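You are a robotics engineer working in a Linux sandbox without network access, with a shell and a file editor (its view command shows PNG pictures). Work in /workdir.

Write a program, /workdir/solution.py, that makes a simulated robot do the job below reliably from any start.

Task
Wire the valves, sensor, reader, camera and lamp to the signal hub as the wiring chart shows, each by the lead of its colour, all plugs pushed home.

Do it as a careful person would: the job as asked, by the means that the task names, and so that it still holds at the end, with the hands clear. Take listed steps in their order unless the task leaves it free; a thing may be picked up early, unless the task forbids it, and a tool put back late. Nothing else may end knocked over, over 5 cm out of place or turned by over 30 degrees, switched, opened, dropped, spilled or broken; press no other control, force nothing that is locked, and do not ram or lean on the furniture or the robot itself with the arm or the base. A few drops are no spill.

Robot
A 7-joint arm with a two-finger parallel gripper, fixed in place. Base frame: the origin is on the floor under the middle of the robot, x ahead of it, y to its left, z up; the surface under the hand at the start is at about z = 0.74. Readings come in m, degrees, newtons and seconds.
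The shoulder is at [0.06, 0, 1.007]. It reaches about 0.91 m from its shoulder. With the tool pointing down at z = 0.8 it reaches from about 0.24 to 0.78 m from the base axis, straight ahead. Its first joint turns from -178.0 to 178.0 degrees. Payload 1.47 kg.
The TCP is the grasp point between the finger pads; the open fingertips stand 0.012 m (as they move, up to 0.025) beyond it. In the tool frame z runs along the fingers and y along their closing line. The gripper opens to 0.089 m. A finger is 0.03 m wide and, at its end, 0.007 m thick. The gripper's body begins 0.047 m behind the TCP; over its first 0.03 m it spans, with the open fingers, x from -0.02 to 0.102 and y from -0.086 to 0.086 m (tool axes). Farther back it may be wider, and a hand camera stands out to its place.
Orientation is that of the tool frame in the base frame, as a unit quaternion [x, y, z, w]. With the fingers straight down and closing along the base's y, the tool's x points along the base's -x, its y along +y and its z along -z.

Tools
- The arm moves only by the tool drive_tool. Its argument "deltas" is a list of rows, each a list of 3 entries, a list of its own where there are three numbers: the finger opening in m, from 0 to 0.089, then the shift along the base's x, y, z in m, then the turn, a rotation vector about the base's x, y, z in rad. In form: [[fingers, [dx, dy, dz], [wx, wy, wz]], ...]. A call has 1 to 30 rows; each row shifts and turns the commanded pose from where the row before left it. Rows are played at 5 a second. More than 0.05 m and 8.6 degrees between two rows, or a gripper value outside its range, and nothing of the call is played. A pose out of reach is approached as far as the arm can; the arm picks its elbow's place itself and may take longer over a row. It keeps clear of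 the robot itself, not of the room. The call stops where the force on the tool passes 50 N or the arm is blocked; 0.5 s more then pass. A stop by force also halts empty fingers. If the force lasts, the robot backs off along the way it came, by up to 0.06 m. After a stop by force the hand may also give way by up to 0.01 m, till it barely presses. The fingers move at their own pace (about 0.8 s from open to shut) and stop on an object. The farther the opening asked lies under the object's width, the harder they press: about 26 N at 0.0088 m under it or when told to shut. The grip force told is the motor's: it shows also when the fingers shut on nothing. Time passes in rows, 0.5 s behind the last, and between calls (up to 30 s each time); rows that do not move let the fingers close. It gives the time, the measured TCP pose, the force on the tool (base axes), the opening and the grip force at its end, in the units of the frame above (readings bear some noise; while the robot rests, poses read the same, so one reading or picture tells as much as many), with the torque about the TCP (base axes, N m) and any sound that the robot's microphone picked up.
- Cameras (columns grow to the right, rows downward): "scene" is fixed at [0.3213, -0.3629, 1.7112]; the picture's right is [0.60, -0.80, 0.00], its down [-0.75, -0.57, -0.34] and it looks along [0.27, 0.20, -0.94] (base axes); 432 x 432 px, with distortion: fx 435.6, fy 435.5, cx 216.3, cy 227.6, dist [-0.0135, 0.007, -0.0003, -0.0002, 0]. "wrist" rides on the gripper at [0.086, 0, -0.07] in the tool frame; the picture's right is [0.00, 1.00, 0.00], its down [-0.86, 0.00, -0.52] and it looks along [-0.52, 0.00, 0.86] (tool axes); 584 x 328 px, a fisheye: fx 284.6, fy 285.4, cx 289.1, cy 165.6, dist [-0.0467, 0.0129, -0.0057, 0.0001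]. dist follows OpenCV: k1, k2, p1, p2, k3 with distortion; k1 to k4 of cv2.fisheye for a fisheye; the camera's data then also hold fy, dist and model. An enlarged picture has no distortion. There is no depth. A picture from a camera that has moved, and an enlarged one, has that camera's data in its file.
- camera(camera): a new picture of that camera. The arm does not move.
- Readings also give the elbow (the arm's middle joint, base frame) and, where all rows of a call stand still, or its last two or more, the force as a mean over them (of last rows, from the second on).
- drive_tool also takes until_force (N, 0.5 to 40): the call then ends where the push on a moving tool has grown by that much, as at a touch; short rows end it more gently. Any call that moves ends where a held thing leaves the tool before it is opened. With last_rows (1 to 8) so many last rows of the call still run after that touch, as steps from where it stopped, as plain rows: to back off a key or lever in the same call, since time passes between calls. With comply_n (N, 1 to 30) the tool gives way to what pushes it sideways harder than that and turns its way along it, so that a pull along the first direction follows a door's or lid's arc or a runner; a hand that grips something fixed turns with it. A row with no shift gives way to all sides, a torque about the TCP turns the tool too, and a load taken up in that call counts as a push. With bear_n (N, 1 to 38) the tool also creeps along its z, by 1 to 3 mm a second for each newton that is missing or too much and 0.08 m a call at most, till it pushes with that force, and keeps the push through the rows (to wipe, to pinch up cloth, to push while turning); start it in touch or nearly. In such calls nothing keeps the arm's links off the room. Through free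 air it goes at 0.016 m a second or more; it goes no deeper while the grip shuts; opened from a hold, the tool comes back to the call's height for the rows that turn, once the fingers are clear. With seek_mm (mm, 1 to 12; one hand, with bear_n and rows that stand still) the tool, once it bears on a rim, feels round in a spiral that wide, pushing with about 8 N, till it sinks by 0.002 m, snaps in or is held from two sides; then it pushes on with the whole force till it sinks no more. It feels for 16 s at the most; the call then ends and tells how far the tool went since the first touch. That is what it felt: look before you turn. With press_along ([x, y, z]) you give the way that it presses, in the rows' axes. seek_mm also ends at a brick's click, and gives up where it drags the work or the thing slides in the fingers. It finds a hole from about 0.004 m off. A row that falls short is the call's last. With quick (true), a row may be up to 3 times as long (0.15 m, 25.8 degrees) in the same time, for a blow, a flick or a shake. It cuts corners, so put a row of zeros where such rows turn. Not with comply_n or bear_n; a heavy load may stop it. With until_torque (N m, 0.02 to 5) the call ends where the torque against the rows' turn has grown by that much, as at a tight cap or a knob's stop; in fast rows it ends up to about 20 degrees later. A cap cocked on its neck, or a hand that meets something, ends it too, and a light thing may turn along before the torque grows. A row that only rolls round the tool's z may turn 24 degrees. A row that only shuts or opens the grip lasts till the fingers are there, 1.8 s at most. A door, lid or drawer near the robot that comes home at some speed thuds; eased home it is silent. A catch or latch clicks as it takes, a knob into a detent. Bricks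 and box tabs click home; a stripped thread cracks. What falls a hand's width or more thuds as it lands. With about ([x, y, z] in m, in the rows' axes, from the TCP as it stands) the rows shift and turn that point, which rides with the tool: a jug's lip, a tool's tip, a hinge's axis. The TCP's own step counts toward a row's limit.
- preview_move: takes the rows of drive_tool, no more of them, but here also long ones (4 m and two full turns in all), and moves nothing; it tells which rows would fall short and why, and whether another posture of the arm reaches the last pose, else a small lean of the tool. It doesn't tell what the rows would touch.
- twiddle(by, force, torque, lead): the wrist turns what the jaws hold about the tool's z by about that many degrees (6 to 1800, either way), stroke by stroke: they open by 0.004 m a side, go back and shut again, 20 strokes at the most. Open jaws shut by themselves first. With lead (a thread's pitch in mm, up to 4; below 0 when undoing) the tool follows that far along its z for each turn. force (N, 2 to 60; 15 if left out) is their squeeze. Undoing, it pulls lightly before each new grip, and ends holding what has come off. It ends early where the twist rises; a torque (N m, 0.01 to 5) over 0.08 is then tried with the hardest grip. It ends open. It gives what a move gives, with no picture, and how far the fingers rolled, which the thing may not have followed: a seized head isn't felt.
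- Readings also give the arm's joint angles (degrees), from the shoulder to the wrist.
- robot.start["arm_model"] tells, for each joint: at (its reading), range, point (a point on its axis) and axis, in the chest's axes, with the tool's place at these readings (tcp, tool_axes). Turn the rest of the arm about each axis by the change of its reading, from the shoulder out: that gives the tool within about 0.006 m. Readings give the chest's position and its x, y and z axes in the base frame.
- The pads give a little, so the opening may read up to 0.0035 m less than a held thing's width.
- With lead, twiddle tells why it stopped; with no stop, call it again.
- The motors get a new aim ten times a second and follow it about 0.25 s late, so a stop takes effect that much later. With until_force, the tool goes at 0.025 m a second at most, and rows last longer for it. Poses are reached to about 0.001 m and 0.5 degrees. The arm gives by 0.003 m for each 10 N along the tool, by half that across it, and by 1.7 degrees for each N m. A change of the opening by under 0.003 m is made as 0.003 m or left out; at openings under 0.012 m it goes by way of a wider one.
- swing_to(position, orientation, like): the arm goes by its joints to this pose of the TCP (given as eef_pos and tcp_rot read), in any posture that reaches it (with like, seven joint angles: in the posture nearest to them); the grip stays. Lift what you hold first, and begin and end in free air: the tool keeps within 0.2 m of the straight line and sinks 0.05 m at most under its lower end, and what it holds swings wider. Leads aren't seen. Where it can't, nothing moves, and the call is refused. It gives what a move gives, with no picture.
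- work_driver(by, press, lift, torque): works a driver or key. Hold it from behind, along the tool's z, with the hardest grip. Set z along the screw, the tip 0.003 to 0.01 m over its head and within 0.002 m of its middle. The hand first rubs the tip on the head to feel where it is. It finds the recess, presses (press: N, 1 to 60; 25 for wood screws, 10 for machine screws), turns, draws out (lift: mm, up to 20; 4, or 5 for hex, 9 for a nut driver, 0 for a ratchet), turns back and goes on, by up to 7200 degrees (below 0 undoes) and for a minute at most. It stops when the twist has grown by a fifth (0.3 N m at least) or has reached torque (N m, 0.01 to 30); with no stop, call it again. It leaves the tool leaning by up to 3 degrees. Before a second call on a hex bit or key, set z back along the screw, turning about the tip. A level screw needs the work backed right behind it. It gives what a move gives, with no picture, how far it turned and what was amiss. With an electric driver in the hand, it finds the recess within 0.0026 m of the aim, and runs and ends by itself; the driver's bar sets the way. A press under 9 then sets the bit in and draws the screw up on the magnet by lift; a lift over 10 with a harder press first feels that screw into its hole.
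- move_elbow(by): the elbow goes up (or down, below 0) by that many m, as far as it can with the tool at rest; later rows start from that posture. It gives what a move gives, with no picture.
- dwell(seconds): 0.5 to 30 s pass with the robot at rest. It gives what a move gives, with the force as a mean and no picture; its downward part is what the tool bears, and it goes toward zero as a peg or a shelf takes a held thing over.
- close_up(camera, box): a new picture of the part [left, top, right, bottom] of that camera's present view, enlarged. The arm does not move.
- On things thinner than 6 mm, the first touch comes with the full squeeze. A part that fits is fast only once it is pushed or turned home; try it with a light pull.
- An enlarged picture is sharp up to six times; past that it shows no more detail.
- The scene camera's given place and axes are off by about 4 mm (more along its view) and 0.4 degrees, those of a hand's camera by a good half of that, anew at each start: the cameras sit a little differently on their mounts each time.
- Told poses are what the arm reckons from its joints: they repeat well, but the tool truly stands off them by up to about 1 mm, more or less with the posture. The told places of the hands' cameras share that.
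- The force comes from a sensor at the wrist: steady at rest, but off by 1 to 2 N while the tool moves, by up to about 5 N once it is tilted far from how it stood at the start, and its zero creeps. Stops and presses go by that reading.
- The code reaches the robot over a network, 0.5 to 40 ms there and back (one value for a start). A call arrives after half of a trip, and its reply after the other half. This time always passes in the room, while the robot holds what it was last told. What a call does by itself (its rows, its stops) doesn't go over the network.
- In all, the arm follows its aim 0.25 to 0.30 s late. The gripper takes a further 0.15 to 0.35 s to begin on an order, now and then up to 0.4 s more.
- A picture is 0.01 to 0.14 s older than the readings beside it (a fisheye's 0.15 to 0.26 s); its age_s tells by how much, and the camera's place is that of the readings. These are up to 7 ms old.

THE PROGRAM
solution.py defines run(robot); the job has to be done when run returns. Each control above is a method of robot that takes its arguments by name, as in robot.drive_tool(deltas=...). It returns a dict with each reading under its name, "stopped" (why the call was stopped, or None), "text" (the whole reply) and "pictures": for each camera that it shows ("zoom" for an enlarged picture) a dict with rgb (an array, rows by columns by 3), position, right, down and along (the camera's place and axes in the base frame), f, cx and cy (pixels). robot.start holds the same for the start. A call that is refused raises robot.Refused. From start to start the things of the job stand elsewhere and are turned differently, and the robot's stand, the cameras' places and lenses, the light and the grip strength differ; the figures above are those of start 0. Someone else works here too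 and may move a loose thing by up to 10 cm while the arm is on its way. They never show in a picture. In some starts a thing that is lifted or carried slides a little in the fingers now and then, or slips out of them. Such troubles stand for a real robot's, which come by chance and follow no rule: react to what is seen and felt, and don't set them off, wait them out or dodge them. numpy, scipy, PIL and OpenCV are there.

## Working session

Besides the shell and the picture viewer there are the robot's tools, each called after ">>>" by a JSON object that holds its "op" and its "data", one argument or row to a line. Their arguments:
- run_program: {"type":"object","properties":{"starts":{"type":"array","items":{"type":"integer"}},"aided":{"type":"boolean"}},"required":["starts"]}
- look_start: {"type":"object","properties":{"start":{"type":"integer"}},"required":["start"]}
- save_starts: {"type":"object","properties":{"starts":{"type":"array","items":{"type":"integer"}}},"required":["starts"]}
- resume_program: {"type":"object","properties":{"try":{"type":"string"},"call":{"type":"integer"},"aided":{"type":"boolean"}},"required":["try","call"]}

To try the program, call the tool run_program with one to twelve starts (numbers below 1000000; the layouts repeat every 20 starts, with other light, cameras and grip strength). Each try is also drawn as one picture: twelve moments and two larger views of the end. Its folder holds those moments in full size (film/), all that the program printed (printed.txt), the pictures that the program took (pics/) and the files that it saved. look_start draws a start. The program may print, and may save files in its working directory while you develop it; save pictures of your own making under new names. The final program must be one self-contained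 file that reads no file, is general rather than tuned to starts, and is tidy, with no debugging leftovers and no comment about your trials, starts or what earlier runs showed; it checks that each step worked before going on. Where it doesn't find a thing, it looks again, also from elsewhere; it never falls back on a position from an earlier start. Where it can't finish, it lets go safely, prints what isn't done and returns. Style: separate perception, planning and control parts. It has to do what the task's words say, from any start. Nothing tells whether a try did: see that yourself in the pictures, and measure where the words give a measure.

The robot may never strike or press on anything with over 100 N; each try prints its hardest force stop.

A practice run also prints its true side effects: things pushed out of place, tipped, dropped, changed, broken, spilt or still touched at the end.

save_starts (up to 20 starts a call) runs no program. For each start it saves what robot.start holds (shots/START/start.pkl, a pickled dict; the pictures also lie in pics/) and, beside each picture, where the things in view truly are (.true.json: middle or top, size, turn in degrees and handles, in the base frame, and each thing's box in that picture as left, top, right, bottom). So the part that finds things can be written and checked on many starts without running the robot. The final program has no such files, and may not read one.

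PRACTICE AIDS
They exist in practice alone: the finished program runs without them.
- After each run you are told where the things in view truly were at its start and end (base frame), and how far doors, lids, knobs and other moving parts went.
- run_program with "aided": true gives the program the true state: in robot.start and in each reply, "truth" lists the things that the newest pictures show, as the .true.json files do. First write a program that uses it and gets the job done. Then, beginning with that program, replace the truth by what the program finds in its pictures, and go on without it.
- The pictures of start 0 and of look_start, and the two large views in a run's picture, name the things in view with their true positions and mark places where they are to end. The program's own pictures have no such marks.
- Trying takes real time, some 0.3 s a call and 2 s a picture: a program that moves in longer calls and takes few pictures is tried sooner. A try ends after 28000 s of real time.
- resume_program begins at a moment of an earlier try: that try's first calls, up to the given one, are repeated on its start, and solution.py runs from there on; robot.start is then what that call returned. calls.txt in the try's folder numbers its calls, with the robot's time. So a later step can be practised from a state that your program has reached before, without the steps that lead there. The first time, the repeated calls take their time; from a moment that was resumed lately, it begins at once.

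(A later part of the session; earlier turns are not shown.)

```bash
cd /workdir; cat src/55*.py src/60*.py
```

```text
# ======================================================================================
# Planning: the order of the plugs
# ======================================================================================

LIKELY_COVERED = 0.25


def bend_between(seated, other):
    """Where the middle of a cord lies, seen from above, when its plugs have two poses: it makes a V."""
    first, second = (apply(pose, (-PLUG_LENGTH, 0.0, 0.0))[:2] for pose in (seated, other))
    span = np.linalg.norm(second - first) + 1e-6
    away = (second - first)[::-1] * [-1, 1] / span
    away *= -np.sign(away @ seated[:2, 0])
    return (first + second) / 2 + away * np.sqrt(max(CORD_LEG ** 2 - span ** 2 / 4, 0.0))


def hanging_cord(seated, drift):
    """Points along a plug in a socket and its cord, which drifts aside at an angle, and how unsure each is."""
    t = np.linspace(0, 1, 30)[:, None]
    cord = 2 * t * (1 - t) * [-0.05, 0.0, 0.0] + t ** 2 * apply(turn("z", drift), (-CORD_LEG, 0.0, 0.0))
    points = np.vstack([np.outer(np.linspace(0, -PLUG_LENGTH, 8), [1, 0, 0]), cord - [PLUG_LENGTH, 0, 0]])
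    return apply(seated, points), 0.002 + 0.08 * np.append(np.zeros(8), np.linalg.norm(cord, axis=1))


def cord_from(socket, lead, loose=None):
    """The cord that hangs from a socket while the lead's other plug lies loose at a pose, or else is in too."""
    other = next(end.pose for end in lead.sockets if end is not socket) if loose is None else loose
    bend = apply(invert(socket.pose @ shift(-PLUG_LENGTH)), (*bend_between(socket.pose, other), 0.0))
    limit = 90 if loose is None else 18
    return hanging_cord(socket.pose, np.clip(bearing(-bend), -limit, limit))


def present_cords(leads):
    """The cord that hangs from each filled socket, by lead and socket."""
    return {(lead, socket): cord_from(socket, lead, next(iter(lead.last_seen), None))
            for lead in leads for socket in lead.sockets if socket.filled}


def cover(cords, plug, width):
    """How likely cords are to be in the way of the fingers at a plug, or to be lifted with it."""
    chances = [0.0]
    for points, spread in cords:
        x, y, _ = apply(invert(flattened(plug)), points).T
        beside = ndtr(-np.maximum(np.abs(x + 0.025) - 0.021, np.abs(y) - width / 2 - 0.012) / spread)
        behind = ndtr((0.008 - np.abs(y)) / spread) * ramp(x, -0.12, -0.06) * (x < 0)
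        chances.append(np.max(beside + 0.25 * behind))
    return float(max(chances))


def awkwardness(plug, socket):
    """How near the last joint comes to its stop on the way from a plug to a socket, from 0 to 1."""
    tools = [flattened(plug) @ leaning(BEST_LEAN), socket.pose @ leaning(BEST_LEAN)]
    return float(ramp(room_to_turn(choose_posture(tools, None), tools), 12.0, -8.0))


def steps_of(leads, rail):
    """What is left to do. A lead's left plug belongs to its left socket."""
    return [Step(lead, plug, socket) for lead in leads for plug, socket in
            zip(sorted(lead.last_seen, key=lambda plug: -rail.along(plug)), lead.open_sockets)]


class Plan:
    """Steps in the order in which the fewest cords come to hang over loose plugs, and the cost of that order."""

    def __init__(self, steps, hand_place):
        self.mates = {a: b for a, b in itertools.permutations(steps, 2) if a.lead is b.lead}
        self.cords, self.harm, self.rest = map(functools.cache, (self.cords, self.harm, self.rest))

        def urge(option):
            cost, (first, *_) = option
            return cost + 0.05 * distance(first.plug, hand_place) + 0.3 * first.socket.setbacks

        self.cost, self.steps = min((self.starting(step, frozenset(steps)) for step in steps), key=urge, default=(0.0, ()))

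    def is_first(self, step, left):
        return self.mates.get(step) in left

    def cords(self, step, first):
        """The lead's cords after a step, which may be the first or the second for that lead."""
        if first:
            return [cord_from(step.socket, step.lead, self.mates[step].plug)]
        return [cord_from(socket, step.lead) for socket in step.lead.sockets]

    def lying(self, step, first):
        """How a plug lies at its turn: a lead's second plug swings round when the first is carried off."""
        if first or step not in self.mates:
            return step.plug
        middle = apply(step.plug, (-BODY_LENGTH / 2, 0.0, 0.0))
        bend = bend_between(self.mates[step].socket.pose, step.plug)
        swing = wrapped(bearing(middle[:2] - bend) - yaw_of(step.plug))
        return level(middle, yaw_of(step.plug) + 0.75 * swing) @ shift(BODY_LENGTH / 2)

    def harm(self, step, first, other, other_first):
        """How likely a step is to cover another step's plug, and what that and a hemmed in socket cost."""
        cords, width = self.cords(step, first), other.lead.kind.width
        chance = cover(cords, self.lying(other, other_first), width)
        cost = min(chance, LIKELY_COVERED) + 0.1 * chance
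        if other.lead is step.lead:
            return chance, cost + 0.6 * awkwardness(self.lying(other, other_first), other.socket)
        return chance, cost + 0.08 * cover(cords, other.socket.pose @ shift(-0.03), width)

    def harms(self, step, left):
        return {other: self.harm(step, self.is_first(step, left), other, self.is_first(other, left)) for other in left}

    def starting(self, step, steps):
        """The cost and the order of the best way to do some steps that begins with one of them."""
        left = steps - {step}
        cost, order = self.rest(left)
        return sum(cost for _, cost in self.harms(step, left).values()) + 0.98 * cost, (step, *order)

    def rest(self, steps):
        return min((self.starting(step, steps) for step in steps), key=lambda option: option[0], default=(0.0, ()))

    def threatened(self):
        """The step whose plug has to be moved aside before the first is done, or None."""
        chances = {other: chance - 0.3 * other.socket.tows - 0.1 * other.socket.setbacks
                   for other, (chance, _) in self.harms(self.steps[0], frozenset(self.steps[1:])).items()}
        worst = max(chances, key=chances.get, default=None)
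        return worst if worst and chances[worst] > LIKELY_COVERED else None

    def next_cords(self):
        return self.cords(self.steps[0], self.steps[0] in self.mates)


def plan_spot(step, others, grip, cords, boxes, table_map, posture):
    """Where to lay a step's plug down: near by, with room for the fingers on both sides, out of the way
    of some cords, and so that the other steps cover it least. It will point away from its own cord's middle."""
    lead, rail = step.lead, table_map.rail
    hold, bend = invert(flattened(step.plug)) @ grip.tool, apply(step.plug, (-PLUG_LENGTH - CORD_LEG, 0.0, 0.0))
    foreign = [colour for colour in COLOURS if colour != lead.colour]
    under = block((-0.045, -0.011, 0.0), (0.012, 0.011, 0.0), 0.003)
    beside = block((-0.040, -0.024, 0.0), (0.0, 0.024, 0.0), 0.003)
    mate = next((other.plug for other in others if other.lead is lead),
                next(socket.pose for socket in lead.sockets if socket is not step.socket))
    side = 1 if step.socket is lead.sockets[0] else -1

    def cost_of(spot):
        clutter = sum(clutter_at([table_map], apply(spot, zone), foreign, 0.3).mean() for zone in (under, beside))
        move = (invert(step.plug) @ spot)[:2, 3]
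        crossed = side * (rail.along(spot) - rail.along(mate)) < 0
        return (4 * clutter + 2 * cover(cords, spot, lead.kind.width + 0.008) + awkwardness(spot, step.socket) + crossed
                + 3 * np.linalg.norm(move) + 3 * max(-move[0], 0.0) + (np.linalg.norm(move) < 0.015))

    def feasible(spot):
        tool = spot @ hold
        return (distance(spot, mate) < 0.3 and in_reach(tool) and room_to_turn(posture, [tool]) > 0
                and clearance(tool, grip.opening, boxes) > 0.001
                and least_distance(apply(spot, np.vstack([under, beside])), boxes) > 0.005)

    places = grid(np.arange(-0.04, -0.17, -0.02), rail.along(step.plug) + np.arange(-0.12, 0.121, 0.008),
                  [BODY_HEIGHT / 2 - SOCKET_HEIGHT])
    spots = sorted((level(place, bearing(place - bend)) for place in apply(rail.pose, places)), key=cost_of)
    best = list(itertools.islice(filter(feasible, spots), 14))
    if not best:
        raise Trouble(f"there is no free place for the {lead.colour} plug")
    return min(best, key=lambda spot: cost_of(spot) + 3 * Plan([Step(lead, spot, step.socket), *others], spot).cost)


# ======================================================================================
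# Control: the hand
# ======================================================================================

SHUT = 0.0
STILL = ([0.0] * 3, [0.0] * 3)
SWING_PLACE = (0.44, 0.0, 1.03)


class Hand:
    """The arm, the gripper and the camera on it."""

    def __init__(self, robot):
        self.robot = robot
        self.reading = robot.start
        self.opening = WIDE_OPEN
        self.posture = None
        self.wide = View(robot.start["pictures"]["wrist"])
        self.mount = invert(self.pose) @ self.wide.told
        self.mount_error = np.zeros(6)
        self.balance = np.ones(3)

    @property
    def pose(self):
        return frame(self.reading["eef_pos"], Rotation.from_quat(self.reading["tcp_rot"]).as_matrix())

    @property
    def force(self):
        return np.array(self.reading.get("mean force", self.reading["force"]), float)

    @property
    def width(self):
        return self.reading["opening"]

    @property
    def snapped(self):
        return any(line.startswith("heard") and "snap" in line for line in self.reading["text"].splitlines())

    def drive(self, steps, **options):
        """Play rows of a shift and a turn. False where the robot stopped them early."""
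        rows = [[float(self.opening), list(map(float, move)), list(map(float, spin))] for move, spin in steps]
        for first in range(0, len(rows), 30):
            self.reading = self.robot.drive_tool(deltas=rows[first:first + 30], **options)
            if "out of reach" in self.reading["text"]:
                self.posture = None
                raise Trouble("a pose is out of reach")
            if self.reading["stopped"]:
                return False
        return True

    def steps(self, waypoints, stride, swivel):
        steps = []
        for start, end in zip((self.pose, *waypoints), waypoints):
            move, spin = end[:3, 3] - start[:3, 3], rotation_between(start, end)
            count = int(max(np.linalg.norm(move) / stride, np.degrees(np.linalg.norm(spin)) / swivel)) + 1
            steps += [(move / count, spin / count)] * count
        return steps

    def move(self, *waypoints, stride=0.04, rest=1):
        """Go through free air."""
        if not self.drive(self.steps(waypoints, stride, 7.0) + [STILL] * rest):
            raise Trouble(f"the arm was stopped: {self.reading['stopped']}")

    def feel(self, *waypoints, force, stride=0.005):
        """Go slowly until the way ends or something resists. True where the way was free."""
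        return self.drive(self.steps(waypoints, stride, 3.0), until_force=force)

    def slide(self, held, target):
        """Shift, without turning, until something held is at a place. The joints then keep their
        direction, and their play does not show."""
        self.move(frame(target[:3, 3] - (self.pose @ held)[:3, 3]) @ self.pose, stride=0.005)

    def set_fingers(self, opening):
        self.opening = opening
        self.drive([STILL] * 3)

    def retire(self):
        """Go high over the table and well back from the rail."""
        rise = frame((0.0, 0.0, max(0.92 - self.pose[2, 3], 0.0)))
        self.move(frame((-0.04, 0.0, 0.0)) @ rise @ self.pose, frame(SWING_PLACE) @ leaning(20), rest=0)

    def take_posture(self, posture):
        """Bring the elbow to one side."""
        if posture is self.posture:
            return
        if distance(self.pose, frame(SWING_PLACE)) > 0.1:
            self.retire()
        orientation = Rotation.from_matrix(leaning(20)[:3, :3]).as_quat()
        try:
            self.reading = self.robot.swing_to(position=list(SWING_PLACE), orientation=list(orientation), like=list(posture))
        except self.robot.Refused as refusal:
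            raise Trouble(f"the arm could not change its posture: {refusal}") from refusal
        self.posture = posture

    def travel(self, tool):
        """Go to a pose with empty fingers, over the top of the plugs and cords, and come to rest for a picture."""
        self.take_posture(choose_posture([tool], self.posture))
        self.move(tool, rest=2)

    def viewpoint(self, point, span, lean, yaw, rise=0.0):
        """The tool's pose from which a point shows span away, rise degrees above the picture's middle."""
        tool = turn("z", yaw) @ leaning(lean)
        seen = apply(tool @ self.mount @ turn("x", rise), [0.0, 0.0, span])
        return frame(np.asarray(point) - seen) @ tool

    def view_of(self, reply):
        return View(next(iter(reply["pictures"].values())), self.mount_error, self.balance)

    def look(self):
        return self.view_of(self.robot.camera(camera="wrist"))

    def look_closely(self, point, radius):
        """An enlarged picture of what lies within a radius of a point."""
        camera = self.pose @ self.mount @ nudge(self.mount_error)
        half = int(np.clip(radius * self.wide.focal[0] / distance(camera, frame(point)), 50, 160))
        column, row = np.clip(self.wide.project(point, camera), half, self.wide.size - half).astype(int).tolist()
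        box = [column - half, row - half, column + half, row + half]
        return self.view_of(self.robot.close_up(camera="wrist", box=box))
```

```bash
cd /workdir; cat src/70*.py; cat dev/tail.py
```

```text
# ======================================================================================
# The job
# ======================================================================================

PUSH_FORCES = (22.0, 32.0)
CARRY_HEIGHT = 0.068
EASY_GRIP = 0.9
HOME_GAP = 0.002


def survey(hand, offset):
    """Find the sockets, calibrate the camera on them and read the chart. Gives the rail and the leads.
    offset shifts the places from which it looks."""
    hand.opening, hand.mount_error, hand.balance = WIDE_OPEN, np.zeros(6), np.ones(3)
    for across in (-0.04, 0.12, -0.16):
        hand.travel(hand.viewpoint((0.70, across + offset, TABLE_GUESS + SOCKET_HEIGHT), 0.34, 25, 0))
        face = find_hub(hand.look())
        if face is not None:
            break
    else:
        raise Trouble("the hub was not found")

    def look_at(place, span, lean, yaw, radius):
        point = apply(face, place)
        hand.travel(hand.viewpoint(point + [0.0, offset, 0.0], span, lean, yaw_of(face) + yaw, rise=6.0))
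        return hand.look_closely(point, radius)

    chart = look_at((0.14, 0.0, 0.15), 0.46, 45, 0, 0.23)
    views = [look_at((0.0, across, 0.0), span, lean, yaw, 0.15) for across, span, lean, yaw in (
        (0.0, 0.32, 44, 0), (0.0, 0.22, 28, 0), (0.0, 0.30, 3, 0), (0.0, 0.27, 28, -32), (0.23, 0.25, 33, 0),
        (-0.23, 0.25, 33, 0), (0.0, 0.27, 28, 35))]
    _, face, places, _ = calibrate(views, face, HUB_PLACES)
    face = face @ shift(y=places.mean())
    places = list(places - places.mean())
    for pose, _ in itertools.chain(*(scan_face(view, face) for view in views)):
        place = (invert(face) @ pose)[1, 3]
        if np.abs(np.subtract(places, place)).min() > 0.02:
            places.append(place)
    hand.mount_error, face, places, kinds = calibrate(views, face, places)
    hand.balance = white_balance(views[1], face)
    sockets = [Socket(face @ shift(y=place), kind) for place, kind in zip(places, kinds)]
    rail = Rail(face, sockets[:len(HUB_PLACES)], [socket for socket in sockets[len(HUB_PLACES):] if socket.kind])
    for number, socket in enumerate(rail.hub, 1):
        socket.name = f"hub {number}"
    chart.pose = chart.told @ nudge(hand.mount_error)
    chart.rgb *= hand.balance
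    rows = read_chart(chart, rail)
    if len(rows) != len(rail.hub) or len(rows) > len(rail.devices):
        raise Trouble("the chart's rows and the devices' sockets do not tally")
    leads = match_chart(rows, rail, views)
    rail.devices = [socket for socket in rail.devices if any(socket in lead.sockets for lead in leads)]
    return rail, leads


class Wiring:
    """Plugs the leads in, one end after the other."""

    def __init__(self, hand, rail, leads):
        self.hand, self.rail, self.leads = hand, rail, leads

    # ---- looking ----

    def look_down(self, point):
        """The wide picture of the table around a point, from as steeply above as the arm can."""
        point = (min(point[0], self.rail.pose[0, 3] - 0.05), point[1], self.rail.table)
        self.hand.opening = 0.03
        self.hand.travel(self.hand.viewpoint(point, 0.27, least_lean(point), bearing(point), rise=12.0))
        return TableMap(self.hand.look(), self.rail)

    def loose_plugs(self, table_map, lead, least_score):
        """The plugs of a lead that a map shows, but for those that are in a socket."""
        seated = [table_map.pose_at(table_map.cells(socket.pose[:3, 3]), 0.0) for socket in lead.sockets if socket.filled]
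        return [pose for score, pose in table_map.find_plugs(lead.colour, lead.kind.width)
                if score > least_score and all(distance(pose, other) > 0.02 for other in seated)][:len(lead.open_sockets)]

    def scan_table(self):
        for across in (-0.24, 0.0, 0.22):
            table_map = self.look_down(apply(self.rail.pose, (-0.11, across, 0.0)))
            for lead in self.leads:
                lead.last_seen = max(lead.last_seen, self.loose_plugs(table_map, lead, 0.72), key=len)

    def find(self, lead):
        """Look for the lead's loose plugs, first where they were last seen. Gives the map that shows them."""
        places = lead.last_seen or [socket.pose @ shift(-0.1) for socket in lead.sockets]
        middle = np.mean([pose[:3, 3] for pose in places], axis=0)
        best, best_map = [], None
        for offset in ((-0.02, 0, 0), (0.03, 0.05, 0), (-0.12, -0.05, 0), (-0.05, 0.18, 0), (-0.05, -0.18, 0)):
            table_map = self.look_down(middle + offset)
            found = self.loose_plugs(table_map, lead, 0.55)
            if len(found) > len(best):
                best, best_map = found, table_map
            if len(best) == len(lead.open_sockets):
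                break
        lead.last_seen = best
        if not best:
            raise Trouble(f"no loose {lead.colour} plug was found")
        return best_map

    def inspect(self, lead, plug, socket, table_map):
        """Look at a lying plug from aside, from above and from behind. Gives its surroundings."""
        hand, rail = self.hand, self.rail
        middle, boxes = apply(plug, (-0.03, 0.0, 0.0)), rail_boxes(rail)
        lean = max(least_lean(middle), 12.0)
        behind = frame((0.0, 0.0, 0.07)) @ tool_around(plug, rail.table, 0.02, lean)
        if not in_reach(behind) or clearance(behind, hand.opening, boxes) < 0.005:
            behind = hand.viewpoint(middle, 0.2, lean, bearing(middle), rise=6.0)
        posture = choose_posture([behind, socket.pose @ leaning(lean)], hand.posture)
        hand.take_posture(posture if room_to_turn(posture, [behind]) > 0 else choose_posture([behind], hand.posture))
        beside = middle - [0.0, np.copysign(0.1, middle[1]), 0.0]
        views = []
        for tool in (hand.viewpoint(beside, 0.22, lean, bearing(beside), rise=12.0),
                     hand.viewpoint(middle, 0.25, least_lean(middle), bearing(middle), rise=14.0), behind):
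            hand.travel(tool)
            views.append(hand.look_closely(middle, 0.065))
        plug, _ = fit_lying_plug(views[1:2], plug, lead, rail.table)
        plug, share = fit_lying_plug(views, plug, lead, rail.table)
        if share < 0.45:
            raise Trouble(f"the {lead.colour} plug is not where it seemed to be")
        for other in self.leads:
            for pose in self.loose_plugs(table_map, other, 0.65):
                if distance(pose, plug) < 0.06:
                    pose = fit_lying_plug(views[1:2], pose, other, rail.table)[0]
                if other is not lead or distance(pose, plug) > 0.012:
                    boxes += plug_boxes(pose, other.kind.width)
        return Surroundings(plug, lead, rail, boxes, [TableMap(view, rail) for view in views])

    def plug_at(self, lead, socket):
        """The pose of the lead's plug in a socket, or None where none shows there."""
        hand = self.hand
        hand.travel(frame((-0.01, 0.0, 0.065)) @ tool_around(socket.pose, 0.0, 0.02, BEST_LEAN))
        view = hand.look_closely(apply(socket.pose, (-0.02, 0.0, 0.0)), 0.04)
        plug, share = fit_seated_plug(view, socket.pose, lead)
        return plug if share > 0.5 else None

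    # ---- handling a plug ----

    def take(self, lead, plug, grip):
        """Shut the fingers on a plug. Gives its pose in the tool's frame."""
        hand = self.hand
        hand.opening = grip.opening
        hand.move(grip.tool @ shift(z=-0.065), grip.tool @ shift(z=-0.05), stride=0.02, rest=0)
        hand.feel(grip.tool @ shift(z=-0.022), force=4.0)
        if not hand.feel(frame(grip.tool[:3, 3], hand.pose[:3, :3]), force=3.0, stride=0.003):
            if (invert(grip.tool) @ hand.pose)[2, 3] < -0.005:
                raise Trouble(f"a finger came down on something beside the {lead.colour} plug")
            hand.move(hand.pose @ shift(z=-0.0012))
        hand.set_fingers(SHUT)
        slack = 0.0015 if grip.thickness == lead.kind.width else 0.004
        if abs(hand.width - grip.thickness) > slack:
            raise Trouble(f"the fingers did not shut on the {lead.colour} plug alone")
        held = invert(hand.pose) @ plug
        return shift(held[0, 3], 0.0, held[2, 3]) @ turn("y", np.degrees(np.arctan2(-held[2, 0], held[0, 0])))

    def lead_along(self, held, path, force=6.0):
        """Take the held plug through poses in the rail's frame, stopping if its cord holds it back."""
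        if not self.hand.feel(*[self.rail.pose @ pose @ invert(held) for pose in path], force=force, stride=0.02):
            raise Trouble("the plug was lost or held back on its way")

    def place_of(self, held):
        return invert(self.rail.pose) @ self.hand.pose @ held

    def lay(self, held, spot, height):
        """Carry the held plug at a height over the table to a spot, and lower it there."""
        here, there = self.place_of(held), invert(self.rail.pose) @ spot
        up = height - SOCKET_HEIGHT
        self.lead_along(held, [level((min(here[0, 3], -0.04), here[1, 3], up), yaw_of(here)),
                               level((*there[:2, 3], up), yaw_of(there))])
        self.hand.feel(spot @ invert(held), force=3.0)

    def let_go(self):
        hand = self.hand
        if hand.opening == SHUT:
            hand.set_fingers(hand.width + RELEASE_GAP)
        hand.move(hand.pose @ shift(z=-0.06), stride=0.02)

    def tow(self, around, grip, table_map):
        """Draw a plug out from where it is hemmed in and lay it in the open."""
        hand, lead = self.hand, around.lead
        hand.take_posture(choose_posture([grip.tool], hand.posture))
        spot = plan_spot(around, grip, table_map, hand.posture)
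        lead.tows += 1
        lead.missed_grips = 0
        try:
            held = self.take(lead, around.plug, grip)
            here = self.place_of(held)
            back = 0.04 * (abs(yaw_of(here)) < 75)
            self.lead_along(held, [here @ shift(z=0.006), here @ shift(-back, 0.0, 0.008)])
            self.lay(held, spot, 0.035)
        finally:
            self.let_go()

    # ---- plugging in ----

    def carry(self, lead, held, socket):
        """Bring the held plug over the other plugs to its socket."""
        here, up = self.place_of(held), CARRY_HEIGHT - SOCKET_HEIGHT
        before, along = -lead.kind.tip - 0.021, self.rail.along(socket.pose)
        back = min(here[0, 3], before - 0.01)
        self.lead_along(held, [level((back, here[1, 3], up), yaw_of(here)), shift(back, along, up), shift(before, along, up)])

    def aim(self, lead, held, socket):
        """From just before and below the socket, measure the plug in the fingers and the mouth in one picture."""
        hand = self.hand
        self.lead_along(held, [shift(-lead.kind.tip - 0.021, self.rail.along(socket.pose), -0.009)])
        hand.drive([STILL])
        view = hand.look_closely(apply(hand.pose @ held, (-0.008, 0.0, 0.004)), 0.038)
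        plug, share = fit_held_plug(view, hand.pose @ held, lead)
        if share < 0.25 or abs(hand.width - lead.kind.width) > 0.002:
            raise Trouble(f"the {lead.colour} plug does not sit well in the fingers")
        mouth = measure_mouth(view, socket.pose, 0.004)
        return invert(hand.pose) @ plug, socket.pose if mouth is None else mouth[0]

    def push_home(self, lead, held, mouth, search):
        """Push the held plug into a mouth, feeling round for it by search. True where it went all the way."""
        hand, tip, inward = self.hand, lead.kind.tip, mouth[:3, 0]
        hand.move(mouth @ shift(-tip - 0.013) @ invert(held), stride=0.01)
        for gap in (0.008, 0.003):
            hand.slide(held @ shift(tip), mouth @ shift(-gap))
        free = hand.force
        for force in PUSH_FORCES:
            feeling = {"seek_mm": round(1000 * search)} if search and force == PUSH_FORCES[0] else {}
            hand.drive([STILL] * (2 if feeling else 12), bear_n=force, press_along=list(inward), **feeling)
            snapped, gap = hand.snapped, -(invert(mouth) @ hand.pose @ held)[0, 3]
            if snapped or gap > tip - 0.003:
                break
        self.ease_off(free, inward)
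        return snapped or gap < 0.0005

    def ease_off(self, free, inward):
        """Give way until the arm presses only lightly, so that it does not spring when it lets go."""
        for _ in range(5):
            load = self.hand.force - free + 1.5 * inward
            if np.linalg.norm(load) < 3.0:
                return
            self.hand.drive([(0.00028 * load, np.zeros(3)), STILL, STILL])

    def withdraw(self, lead, held):
        here = self.place_of(held)
        self.lead_along(held, [shift(min(-lead.kind.tip - 0.008 - here[0, 3], 0.0)) @ here], force=20.0)

    def insert(self, lead, held, socket):
        for search in (0.0, 0.003, 0.006):
            held, mouth = self.aim(lead, held, socket)
            if self.push_home(lead, held, mouth, search):
                return
            self.withdraw(lead, held)
        raise Trouble(f"the {lead.colour} plug did not go into {socket.name}")

    def plug_in(self, around, grip, socket):
        """Take a loose plug and push it into a socket; where that fails, lay it back."""
        hand, lead = self.hand, around.lead
        hand.take_posture(choose_posture([grip.tool, socket.pose @ invert(around.plug) @ grip.tool], hand.posture))
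        held = None
        try:
            held = self.take(lead, around.plug, grip)
            self.carry(lead, held, socket)
            self.insert(lead, held, socket)
        except Trouble:
            lead.missed_grips += 1
            if held is not None and hand.width > 0.005:
                self.lay(held, around.plug, CARRY_HEIGHT)
            raise
        finally:
            self.let_go()
        lead.last_seen = [pose for pose in lead.last_seen if distance(pose, around.plug) > 0.012]
        lead.tows = lead.missed_grips = 0
        self.check(lead, socket)

    def check(self, lead, socket):
        """See whether a socket's plug is home, and put it in again if it stands out."""
        for _ in range(3):
            plug = self.plug_at(lead, socket)
            socket.filled = plug is not None and (invert(socket.pose) @ plug)[0, 3] > -HOME_GAP
            if socket.filled or plug is None:
                return
            width = lead.kind.width
            try:
                held = self.take(lead, plug, Grip(tool_around(plug, 0.0, 0.021, BEST_LEAN), width + RELEASE_GAP, width, 0.0))
                self.withdraw(lead, held)
                self.insert(lead, held, socket)
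            finally:
                self.let_go()

    # ---- the whole ----

    def advance(self, lead):
        """Plug in one more end of a lead, or clear the way for that."""
        table_map = self.find(lead)
        options = []
        for rank, (plug, socket) in enumerate(pairings(lead, self.rail)):
            around = self.inspect(lead, plug, socket, table_map)
            grip = plan_grip(around, socket)
            if grip is not None:
                cost = grip.cost + 0.3 * rank + 0.4 * lead.missed_grips
                options.append((cost, functools.partial(self.plug_in, around, grip, socket)))
                if cost < EASY_GRIP:
                    break
            grip = plan_tow(around)
            if grip is not None:
                options.append((grip.cost + EASY_GRIP + 0.4 * lead.tows, functools.partial(self.tow, around, grip, table_map)))
        if not options:
            raise Trouble(f"there is no room to take a {lead.colour} plug")
        min(options, key=lambda option: option[0])[1]()

    def run(self):
        attempt(self.scan_table)
        order = plan_order(self.leads, self.rail)
        for _ in range(3):
            for lead in order:
                for _ in range(7):
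                    if lead.open_sockets:
                        attempt(self.advance, lead)
            sockets = [(lead, socket) for lead in order for socket in lead.sockets]
            for lead, socket in sorted(sockets, key=lambda pair: self.rail.along(pair[1].pose)):
                attempt(self.check, lead, socket)
            if not any(lead.open_sockets for lead in order):
                return


def attempt(step, *arguments):
    """Do a step. Gives its result, or None after telling what went wrong."""
    try:
        return step(*arguments)
    except Trouble as trouble:
        print(f"Setback: {trouble}.")
        return None


def run(robot):
    hand = Hand(robot)
    found = next(filter(None, (attempt(survey, hand, offset) for offset in (0.0, 0.03, -0.03, 0.06))), None)
    if found is None:
        print("Not done: the sockets and the chart could not be made out, so nothing is wired.")
    else:
        rail, leads = found
        Wiring(hand, rail, leads).run()
        missing = [f"the {lead.colour} plug into {socket.name}" for lead in leads for socket in lead.open_sockets]
        print(f"Not done: {', '.join(missing)}." if missing else "All plugs are home.")
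    attempt(hand.retire)


# ---- development logging ----
import pickle as _pickle, time as _time, traceback as _tb
np.set_printoptions(precision=3, suppress=True, linewidth=200)
_T0 = _time.time(); _N = [0]; _PIC = [0]; _COL = [None]
def _show(p):
    e = Rotation.from_matrix(p[:3, :3]).as_euler('ZYX', degrees=True)
    return f'({p[0,3]*1e3:.1f},{p[1,3]*1e3:.1f},{p[2,3]*1e3:.1f} y{e[0]:.1f} p{e[1]:.1f} r{e[2]:.1f})'
def _fmt(x):
    if isinstance(x, np.ndarray) and x.shape == (4, 4): return _show(x)
    if isinstance(x, Grip): return f'Grip({_show(x.tool @ invert(leaning(0)))} o{x.opening*1e3:.1f} t{x.thickness*1e3:.1f} c{x.cost:.2f})'
    if isinstance(x, Surroundings): return f'{x.lead.colour}@{_show(x.plug)}'
    if isinstance(x, Lead): return x.colour
    if isinstance(x, Socket): return x.name
    if isinstance(x, (list, tuple)): return '[' + ', '.join(_fmt(y) for y in x[:6]) + (f' ..{len(x)}' if len(x) > 6 else '') + ']'
    if isinstance(x, (float, np.floating)): return f'{x:.4f}'
    if isinstance(x, np.ndarray) and x.size > 20: return f'<{x.shape}>'
    if isinstance(x, (str, int, bool, np.bool_, np.ndarray, type(None))): return str(x)
    if isinstance(x, View): return f'pic{getattr(x, "n", "?")}'
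    return type(x).__name__
class _Robot:
    def __init__(s, r): s.r = r; s.start = r.start; s.Refused = r.Refused
    def __getattr__(s, name):
        def call(**kw):
            t = _time.time(); rep = getattr(s.r, name)(**kw); _N[0] += 1
            opts = {k: v for k, v in kw.items() if k not in ('deltas', 'press_along', 'orientation', 'camera')}
            line = f'    #{_N[0]} {name} {len(kw.get("deltas", ""))} {opts} {_time.time() - t:.1f}s'
            if 'eef_pos' in rep:
                T = frame(rep['eef_pos'], Rotation.from_quat(rep['tcp_rot']).as_matrix())
                line += f' t={rep.get("time_s")} {_show(T @ invert(leaning(0)))} F{np.array(rep.get("mean force", rep["force"]))} o{rep["opening"]*1e3:.1f} j{np.round(rep["joint angles"]).astype(int)}'
            known = ('time_s', 'eef_pos', 'tcp_rot', 'force', 'mean force', 'moment', 'opening', 'grip_force', 'joint angles', 'elbow', 'chest', 'joints allow')
            if not rep.get('pictures'): line += ' ' + ' | '.join(l for l in rep['text'].split('\n') if not l.startswith(known))
            if rep.get('stopped'): line += ' STOPPED ' + str(rep['stopped'])
            for c, p in (rep.get('pictures') or {}).items():
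                p = dict(p); _PIC[0] = _N[0]; cv2.imwrite(f'p{_N[0]:04d}.png', p.pop('rgb')[..., ::-1]); _pickle.dump(p, open(f'p{_N[0]:04d}.pkl', 'wb'))
            if rep.get('pictures') and 'truth' in rep:
                _pickle.dump(rep['truth'], open(f't{_N[0]:04d}.pkl', 'wb'))
                if _COL[0]: line += ' TRUE ' + ' '.join(f"({t['centre'][0]*1e3:.0f},{t['centre'][1]*1e3:.0f},{t['centre'][2]*1e3:.0f} y{t.get('yaw',-90)+90:.0f} t{t.get('tilt')})" for t in rep['truth'] if t['name'] == _COL[0] + ' plug')
            print(line, flush=True)
            return rep
        return call
_view_of = Hand.view_of
def _vo(self, reply):
    v = _view_of(self, reply); v.n = _PIC[0]; return v
Hand.view_of = _vo
_DEPTH = [0]
def _trace(owner, name, enter=False, quiet=False):
    f = owner.get(name) if isinstance(owner, dict) else getattr(owner, name, None)
    if f is None: return
    def g(*a, **k):
        if enter and len(a) > 1 and isinstance(a[1], Lead): _COL[0] = a[1].colour
        if enter: print(f'> {name} {_fmt(a[1:])} [{_time.time() - _T0:.0f}s]', flush=True)
        t = _time.process_time(); _DEPTH[0] += quiet
        try: r = f(*a, **k)
        finally: _DEPTH[0] -= quiet
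        if not _DEPTH[0] and (r is not None or not enter): print(f'  {name}{"" if enter else _fmt(a)[:170]} = {_fmt(r)} cpu{_time.process_time() - t:.1f}', flush=True)
        return r
    if isinstance(owner, dict): owner[name] = g
    else: setattr(owner, name, g)
for _n in ('find_hub', 'calibrate', 'read_chart', 'plan_grip', 'plan_tow', 'plan_spot', 'plan_order', 'match_chart', 'pairings'): _trace(globals(), _n)
for _n in ('best_fit', 'fit_lying_plug'): _trace(globals(), _n)
for _n, _f in list(vars(Wiring).items()):
    if callable(_f) and not _n.startswith('_') and _n not in ('look_down', 'loose_plugs', 'place_of', 'lead_along', 'ease_off'): _trace(Wiring, _n, enter=True)
_survey = survey
def survey(hand, offset):
    r = _survey(hand, offset); rail, leads = r
    print('SURVEY', _show(rail.pose), hand.mount_error * 1e3, hand.balance, [(l.colour, [(s.name, round(rail.along(s.pose), 4)) for s in l.sockets], PLUG_KINDS.index(l.kind)) for l in leads])
    _pickle.dump(dict(face=rail.pose, mount=hand.mount_error, balance=hand.balance, hand_mount=hand.mount, hub=[(s.pose, PLUG_KINDS.index(s.kind)) for s in rail.hub], dev=[(s.pose, PLUG_KINDS.index(s.kind)) for s in rail.devices],
                      leads=[(l.colour, [rail.sockets.index(s) for s in l.sockets]) for l in leads]), open('survey.pkl', 'wb'))
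    return r
_find_plugs = TableMap.find_plugs
def _fp(self, colour, width):
    r = _find_plugs(self, colour, width)
    if colour == _COL[0]: print('  find_plugs', colour, _fmt(r))
    return r
TableMap.find_plugs = _fp
_run = run
def run(robot):
    try: _run(_Robot(robot))
    except Exception: _tb.print_exc(file=__import__('sys').stdout)
    print('\n' * 40 + 'END', round(_time.time() - _T0), 's real')
```

```bash
cd /workdir; cat dev/lib.py dev/sub.py dev/over.py dev/part.sh dev/pics.py dev/wide.py dev/t13.py dev/t17.py dev/sim.py; ls runs; ls runs/* | head -40
```

```text
import sys,time,pickle,glob,json
exec(''.join(open(f).read() for f in sorted(glob.glob('/workdir/src/[0-8]*.py'))))
np.set_printoptions(precision=3, suppress=True, linewidth=180)
from geo import sheet
def P(p): return list(pickle.load(open(p,'rb'))['pictures'].values())[0]
def show(p):
    e=Rotation.from_matrix(p[:3,:3]).as_euler('ZYX',degrees=True); return f'({p[0,3]*1e3:.1f},{p[1,3]*1e3:.1f},{p[2,3]*1e3:.1f} y{e[0]:.1f} p{e[1]:.1f} r{e[2]:.1f})'
OFF=[.1,.06,.02,-.02,-.06,-.1]; DEV=[.297,.253,.178,-.17,-.238,-.306]
def mkrail(y,x=.709,yaw=0):
    f=level((x,y,.78),yaw); return Rail(f,[Socket(f@shift(y=o),PLUG_KINDS[0]) for o in OFF],[Socket(f@shift(y=o),PLUG_KINDS[0]) for o in DEV])
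W=dict(red=.015,yellow=.015,green=.015,blue=.015,purple=.019,black=.019)
def draw(view,poses,im=None):
    im=np.clip(view.rgb,0,255).astype(np.uint8) if im is None else im
    for pose,w in poses:
        pts,_=outline(view,pose,w)
        for u in view.project(apply(pose,pts)): cv2.circle(im,(int(u[0]*16),int(u[1]*16)),12,(255,0,255),-1,cv2.LINE_AA,4)
    return im
def PV(d,n,m=np.zeros(6),b=np.ones(3)):
    p=pickle.load(open(f'{d}/p{n:04d}.pkl','rb')); p['rgb']=cv2.imread(f'{d}/p{n:04d}.png')[...,::-1]; return View(p,m,b)
def load_survey(d):
    s=pickle.load(open(d+'/survey.pkl','rb')); rail=Rail(s['face'],[Socket(p,PLUG_KINDS[k],f'hub {i+1}') for i,(p,k) in enumerate(s['hub'])],[Socket(p,PLUG_KINDS[k]) for p,k in s['dev']])
    leads={c:Lead(c,[rail.sockets[i] for i in ii]) for c,ii in s['leads']}
    return rail,leads,(lambda n: PV(d,n,s['mount'],s['balance'])),s
def sub(p,*pairs):
    p='/workdir/src/'+p; s=open(p).read()
    for a,b in zip(pairs[::2],pairs[1::2]):
        assert s.count(a)==1,(p,a,s.count(a)); s=s.replace(a,b)
    open(p,'w').write(s)
def between(p,a,b,new):
    p='/workdir/src/'+p; s=open(p).read(); i=s.index(a); j=s.index(b,i) if b else len(s)
    open(p,'w').write(s[:i]+new+s[j:])
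import sys,re
for d in sys.argv[1:]:
    print('=====',d); out=''; n=0
    for l in open(f'/workdir/runs/{d}/printed.txt'):
        l=l.rstrip()
        m=re.match(r'    #(\d+)',l)
        if m:
            n=int(m[1])
            if 'heard:' in l: out+=' <'+l.split('heard: ')[1].split('|')[0].split('STOPPED')[0].strip()+'>'
            if 'swing_to' in l: out+=' ~'
            if 'STOPPED' in l and "until_force': 3" not in l: out+=' STOP['+l.split('STOPPED ')[1][:24]+']'
            continue
        if l.startswith('> advance'): print(out); out=f"#{n} {l.split('[')[1][:-2]} {l.split('[')[-1][:-1]}"
        elif l.startswith('  plan_grip') or l.startswith('  plan_tow'):
            m=re.search(r'@\((\d+)\.\d,(-?\d+)\.\d,(\d+)\.\d y(-?\d+)',l); c=re.search(r't([\d.]+) c([\d.]+)\)',l)
            out+=(f' [{m[1]},{m[2]},{m[3]} y{m[4]}] g' if 'plan_grip' in l else ' t')+(c[2] if c else '-')
        elif l.startswith('> tow'): out+=' TOW'
        elif l.startswith('> plug_in'): out+=' IN:'+('dev' if 'device' in l else re.search(r'hub \d',l)[0])
        elif l.startswith('> push_home'): out+=' push'
        elif l.startswith('> reseat'): out+=' RESEAT'
        elif l.startswith('  push_home = False'): out+='X'
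        elif l.startswith('Setback'): out+=' !'+l[9:70].replace('the ','')
        elif l.startswith(('Not done','All plugs','END','Traceback')): print(out); out=l
    print(out)
#!/bin/bash
# part.sh run from to [width]
awk -v a=$2 -v b=$3 '/^    #[0-9]+ /{n=substr($1,2)+0} n>=a && n<=b' /workdir/runs/$1/printed.txt | sed -e 's/, \[0.00[0-9]0, 0.00[0-9]*, 0.00[0-9]*, [0-9.]*, [0-9.]*, [0-9.]*\].* = / = /' -e 's/ cpu[0-9.]*$//' -e 's/ p-\?0.0 r-\?0.0//g' -e 's/ j\[[^]]*\]//' -e 's/drive_tool //' -e 's/ [0-9.]*s t=[0-9.]*//' -e 's/^    //' -e "s/{} //" | cut -c1-${4:-200}
import sys,cv2,numpy as np
# pics.py size cols run:n,n,n run:n ...
S,C=int(sys.argv[1]),int(sys.argv[2]); ims=[]
for a in sys.argv[3:]:
    r,ns=a.split(':')
    for n in ns.split(','):
        im=cv2.imread(f'/workdir/runs/{r}/p{int(n):04d}.png'); im=np.clip(255*(im/255.)**.75,0,255).astype(np.uint8)
        h=im.shape[0]*S//im.shape[1]; im=cv2.resize(im,(S,h),interpolation=cv2.INTER_AREA); im=np.pad(im,((0,S-h),(0,0),(0,0)))
        cv2.putText(im,f'{r[-7:]} {n}',(3,14),0,.45,(255,0,255),1); ims.append(im)
while len(ims)%C: ims.append(ims[0]*0)
cv2.imwrite('/workdir/dev/a.png',np.vstack([np.hstack(ims[i:i+C]) for i in range(0,len(ims),C)]))
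import sys,cv2,numpy as np
# wide.py cols run:n,n ...   wide wrist pictures, turned the right way up
C=int(sys.argv[1]); ims=[]
for a in sys.argv[2:]:
    r,ns=a.split(':')
    for n in ns.split(','):
        im=cv2.imread(f'/workdir/runs/{r}/p{int(n):04d}.png'); im=np.clip(255*(im/255.)**.75,0,255).astype(np.uint8)
        im=np.ascontiguousarray(im[:230,60:-60][::-1,::-1])
        cv2.putText(im,f'{r[-7:]} {n}',(3,14),0,.45,(255,0,255),1); ims.append(im)
while len(ims)%C: ims.append(ims[0]*0)
cv2.imwrite('/workdir/dev/a.png',np.vstack([np.hstack(ims[i:i+C]) for i in range(0,len(ims),C)]))
from lib import *
import re
def pose(x,y,z,yaw=0,p=0,r=0): return frame(np.array([x,y,z])/1e3,Rotation.from_euler('ZYX',[yaw,p,r],degrees=True).as_matrix())
def parse(t): return pose(*map(float,re.findall(r'-?[\d.]+',t)))
def inspections(run):
    d='../runs/'+run; out=[]; pics=None
    for l in open(d+'/printed.txt'):
        m=re.match(r'  fit_lying_plug\[\[pic(\d+), pic(\d+), pic(\d+)\]',l)
        if m: pics=[int(x) for x in m.groups()]
        m=re.match(r'  inspect = (\w+)@\((.*?)\)',l)
        if m: out.append((pics,m[1],parse(m[2])))
    return out
if __name__=='__main__':
  ims=[]
  for run,n in (('011_start1',631),('011_start5',262),('011_start5',352),('011_start2',686),('011_start2',39)):
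    rail,leads,V,s=load_survey('../runs/'+run)
    pics,c,p=min(inspections(run),key=lambda e:abs(e[0][2]-n))
    maps=[TableMap(V(k),rail) for k in pics]
    ground=level((*p[:2,3],rail.table),yaw_of(p)); pts=grid(np.arange(-.045,0,.002),np.arange(-.021,.0211,.001),np.arange(.014,.045,.002))
    res={}
    for col in COLOURS:
        v=clutter_at(maps,apply(ground,pts),[col]); 
        if col==c: v=v*(abs(pts[:,1])>W[c]/2+.003)
        if v.sum()>3: res[col]=(round(float(v.sum())),(pts*v[:,None]).sum(0)/v.sum()*1e3)
    print(run,pics,c,res)
    row=[]
    for m in maps[1:]:
        cx,cy=m.cells(apply(p,(-.025,0,0))).astype(int); sl=np.s_[cy-45:cy+45,cx-45:cx+45]
        L=np.stack([np.max([m.likeness[k] for k in HUES if k!=c],0),m.likeness[c] if c!='black' else 0*m.seen,m.likeness['black']],-1)*255
        row+=[cv2.resize(x[sl],(270,270),interpolation=cv2.INTER_NEAREST) for x in (m.rgb,L)]
    ims.append(np.hstack(row))
  cv2.imwrite('a.png',np.clip(np.vstack(ims),0,255)[...,::-1].astype(np.uint8))
from t13 import *
def held_fits(run):
    out=[]; last=None
    for l in open(f'../runs/{run}/printed.txt'):
        if l.startswith('> aim'): last='aim'
        m=re.match(r'  best_fit\[pic(\d+), \((.*?)\), (\w+), ',l)
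        if m and last=='aim': out.append((int(m[1]),parse(m[2]),m[3])); last=None
    return out
if __name__=='__main__':
  ims=[]
  for run,n in (('011_start1',132),('011_start2',150),('011_start5',720),('011_start1',50),('011_start0',184),('011_start0',490)):
    rail,leads,V,s=load_survey('../runs/'+run)
    k,g,c=min(held_fits(run),key=lambda e:abs(e[0]-n)); v=V(k)
    im=np.clip(255*(v.rgb/255)**.75,0,255).astype(np.uint8); raw=im.copy()
    f,q=fit_plug([v],g,c,W[c],IN_HAND); print(run,k,c,q,im.shape)
    ims.append(np.vstack([raw[:400,170:400],draw(v,[(f,W[c])],im)[:400,170:400]]))
  cv2.imwrite('a.png',np.hstack(ims)[...,::-1])
from lib import *
KIND=dict(red=0,blue=0,green=0,yellow=1,black=2,purple=3)
SOCK=dict(red=(.297,.06),blue=(.253,.10),yellow=(.178,.02),black=(-.02,-.17),purple=(-.10,-.238),green=(-.06,-.306))
class Map:
    def __init__(s,rail,leads): s.rail=rail; s.leads=leads
def clutter_at(maps,points,colours,unseen=0):
    out=np.zeros(len(points))
    for l in maps[0].leads:
        if l.colour in colours:
            for p in l.last_seen:
                x,y,_=apply(invert(p),points).T; out=np.maximum(out,((x<0)&(x>-.2)&(abs(y)<np.where(x>-.032,.009,.002))))
    return out
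import lib; lib.clutter_at=clutter_at
L=pickle.load(open('layouts.pkl','rb')); tot=0
for k,(hub,plugs) in L.items():
    if len(sys.argv)>1 and k%2!=int(sys.argv[1]): continue
    leads=[]
    for c,ps in plugs.items():
        so=[Socket(level((.709,hub+o,.78),0),PLUG_KINDS[KIND[c]],'H' if abs(o)<.11 else 'D') for o in SOCK[c]]; leads.append(Lead(c,so,[level((*p[:2,3],.7475),yaw_of(p)) for p in ps]))
    ss=[s for l in leads for s in l.sockets]; rail=Rail(level((.709,hub,.78),0),[s for s in ss if s.name=='H'],[s for s in ss if s.name=='D'])
    nm=lambda s:dict(red='r',blue='b',yellow='y',black='k',purple='p',green='g')[s.lead.colour]+s.socket.name
    hand=level((.6,hub+.2,.9),0); out=''; t=time.time(); risk=0
    while any(l.open_sockets for l in leads):
        plan=Plan(steps_of(leads,rail),hand); st=plan.steps[0]; v=plan.threatened()
        if v:
            boxes=rail_boxes(rail)+[b for s in plan.steps if s is not v for b in plug_boxes(s.plug,s.lead.kind.width)]
            g=Grip(tool_around(v.plug,.742,.02,14),.027,.015,0); cords=plan.next_cords()+list(present_cords(leads).values())
            spot=plan_spot(v,[s for s in plan.steps if s is not v],g,cords,boxes,Map(rail,leads),choose_posture([g.tool],None)); v.socket.tows+=1; tot+=1
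            d=(spot[:2,3]-v.plug[:2,3])*1e3; out+=f' TOW({nm(v)} {d[0]:.0f},{d[1]:.0f})'; v.lead.forget(v.plug); v.lead.note([spot]); continue
        c=cover(present_cords(leads).values(),st.plug,st.lead.kind.width); a=awkwardness(st.plug,st.socket); risk+=c
        out+=' '+nm(st)+(f'[{c:.2f}]' if c>.12 else '')+(f'<{a:.1f}>' if a>.3 else '')
        st.socket.filled=True; st.lead.last_seen=[plan.lying(plan.mates[st],False)] if st in plan.mates else []; hand=st.socket.pose
    print(k,f'r{risk:.1f}',out)
print('tows',tot,time.time()-t)
002_start0
003_start0
004_start0
005_start0
006_start0
007_start0
008_start0
009_start0
009_start4
009_start9
010_start1
010_start2
010_start5
011_start0
011_start1
011_start2
011_start5
runs/002_start0:
calls.txt
film
film.png
mid.pkl
pics
printed.txt
scene.pkl
scenez.pkl
shut.pkl
solution.py
top.pkl
v0.pkl
v1.pkl
v2.pkl
v3.pkl
v4.pkl
v5.pkl
z0.pkl
z1.pkl
z2.pkl
z3.pkl
z4.pkl
z5.pkl
zw.pkl
zz.pkl

runs/003_start0:
bla0.pkl
bla0w.pkl
bla1.pkl
bla1w.pkl
bla2.pkl
bla2w.pkl
bla3.pkl
bla3w.pkl
blu0.pkl
blu0w.pkl
blu1.pkl
blu1w.pkl
```

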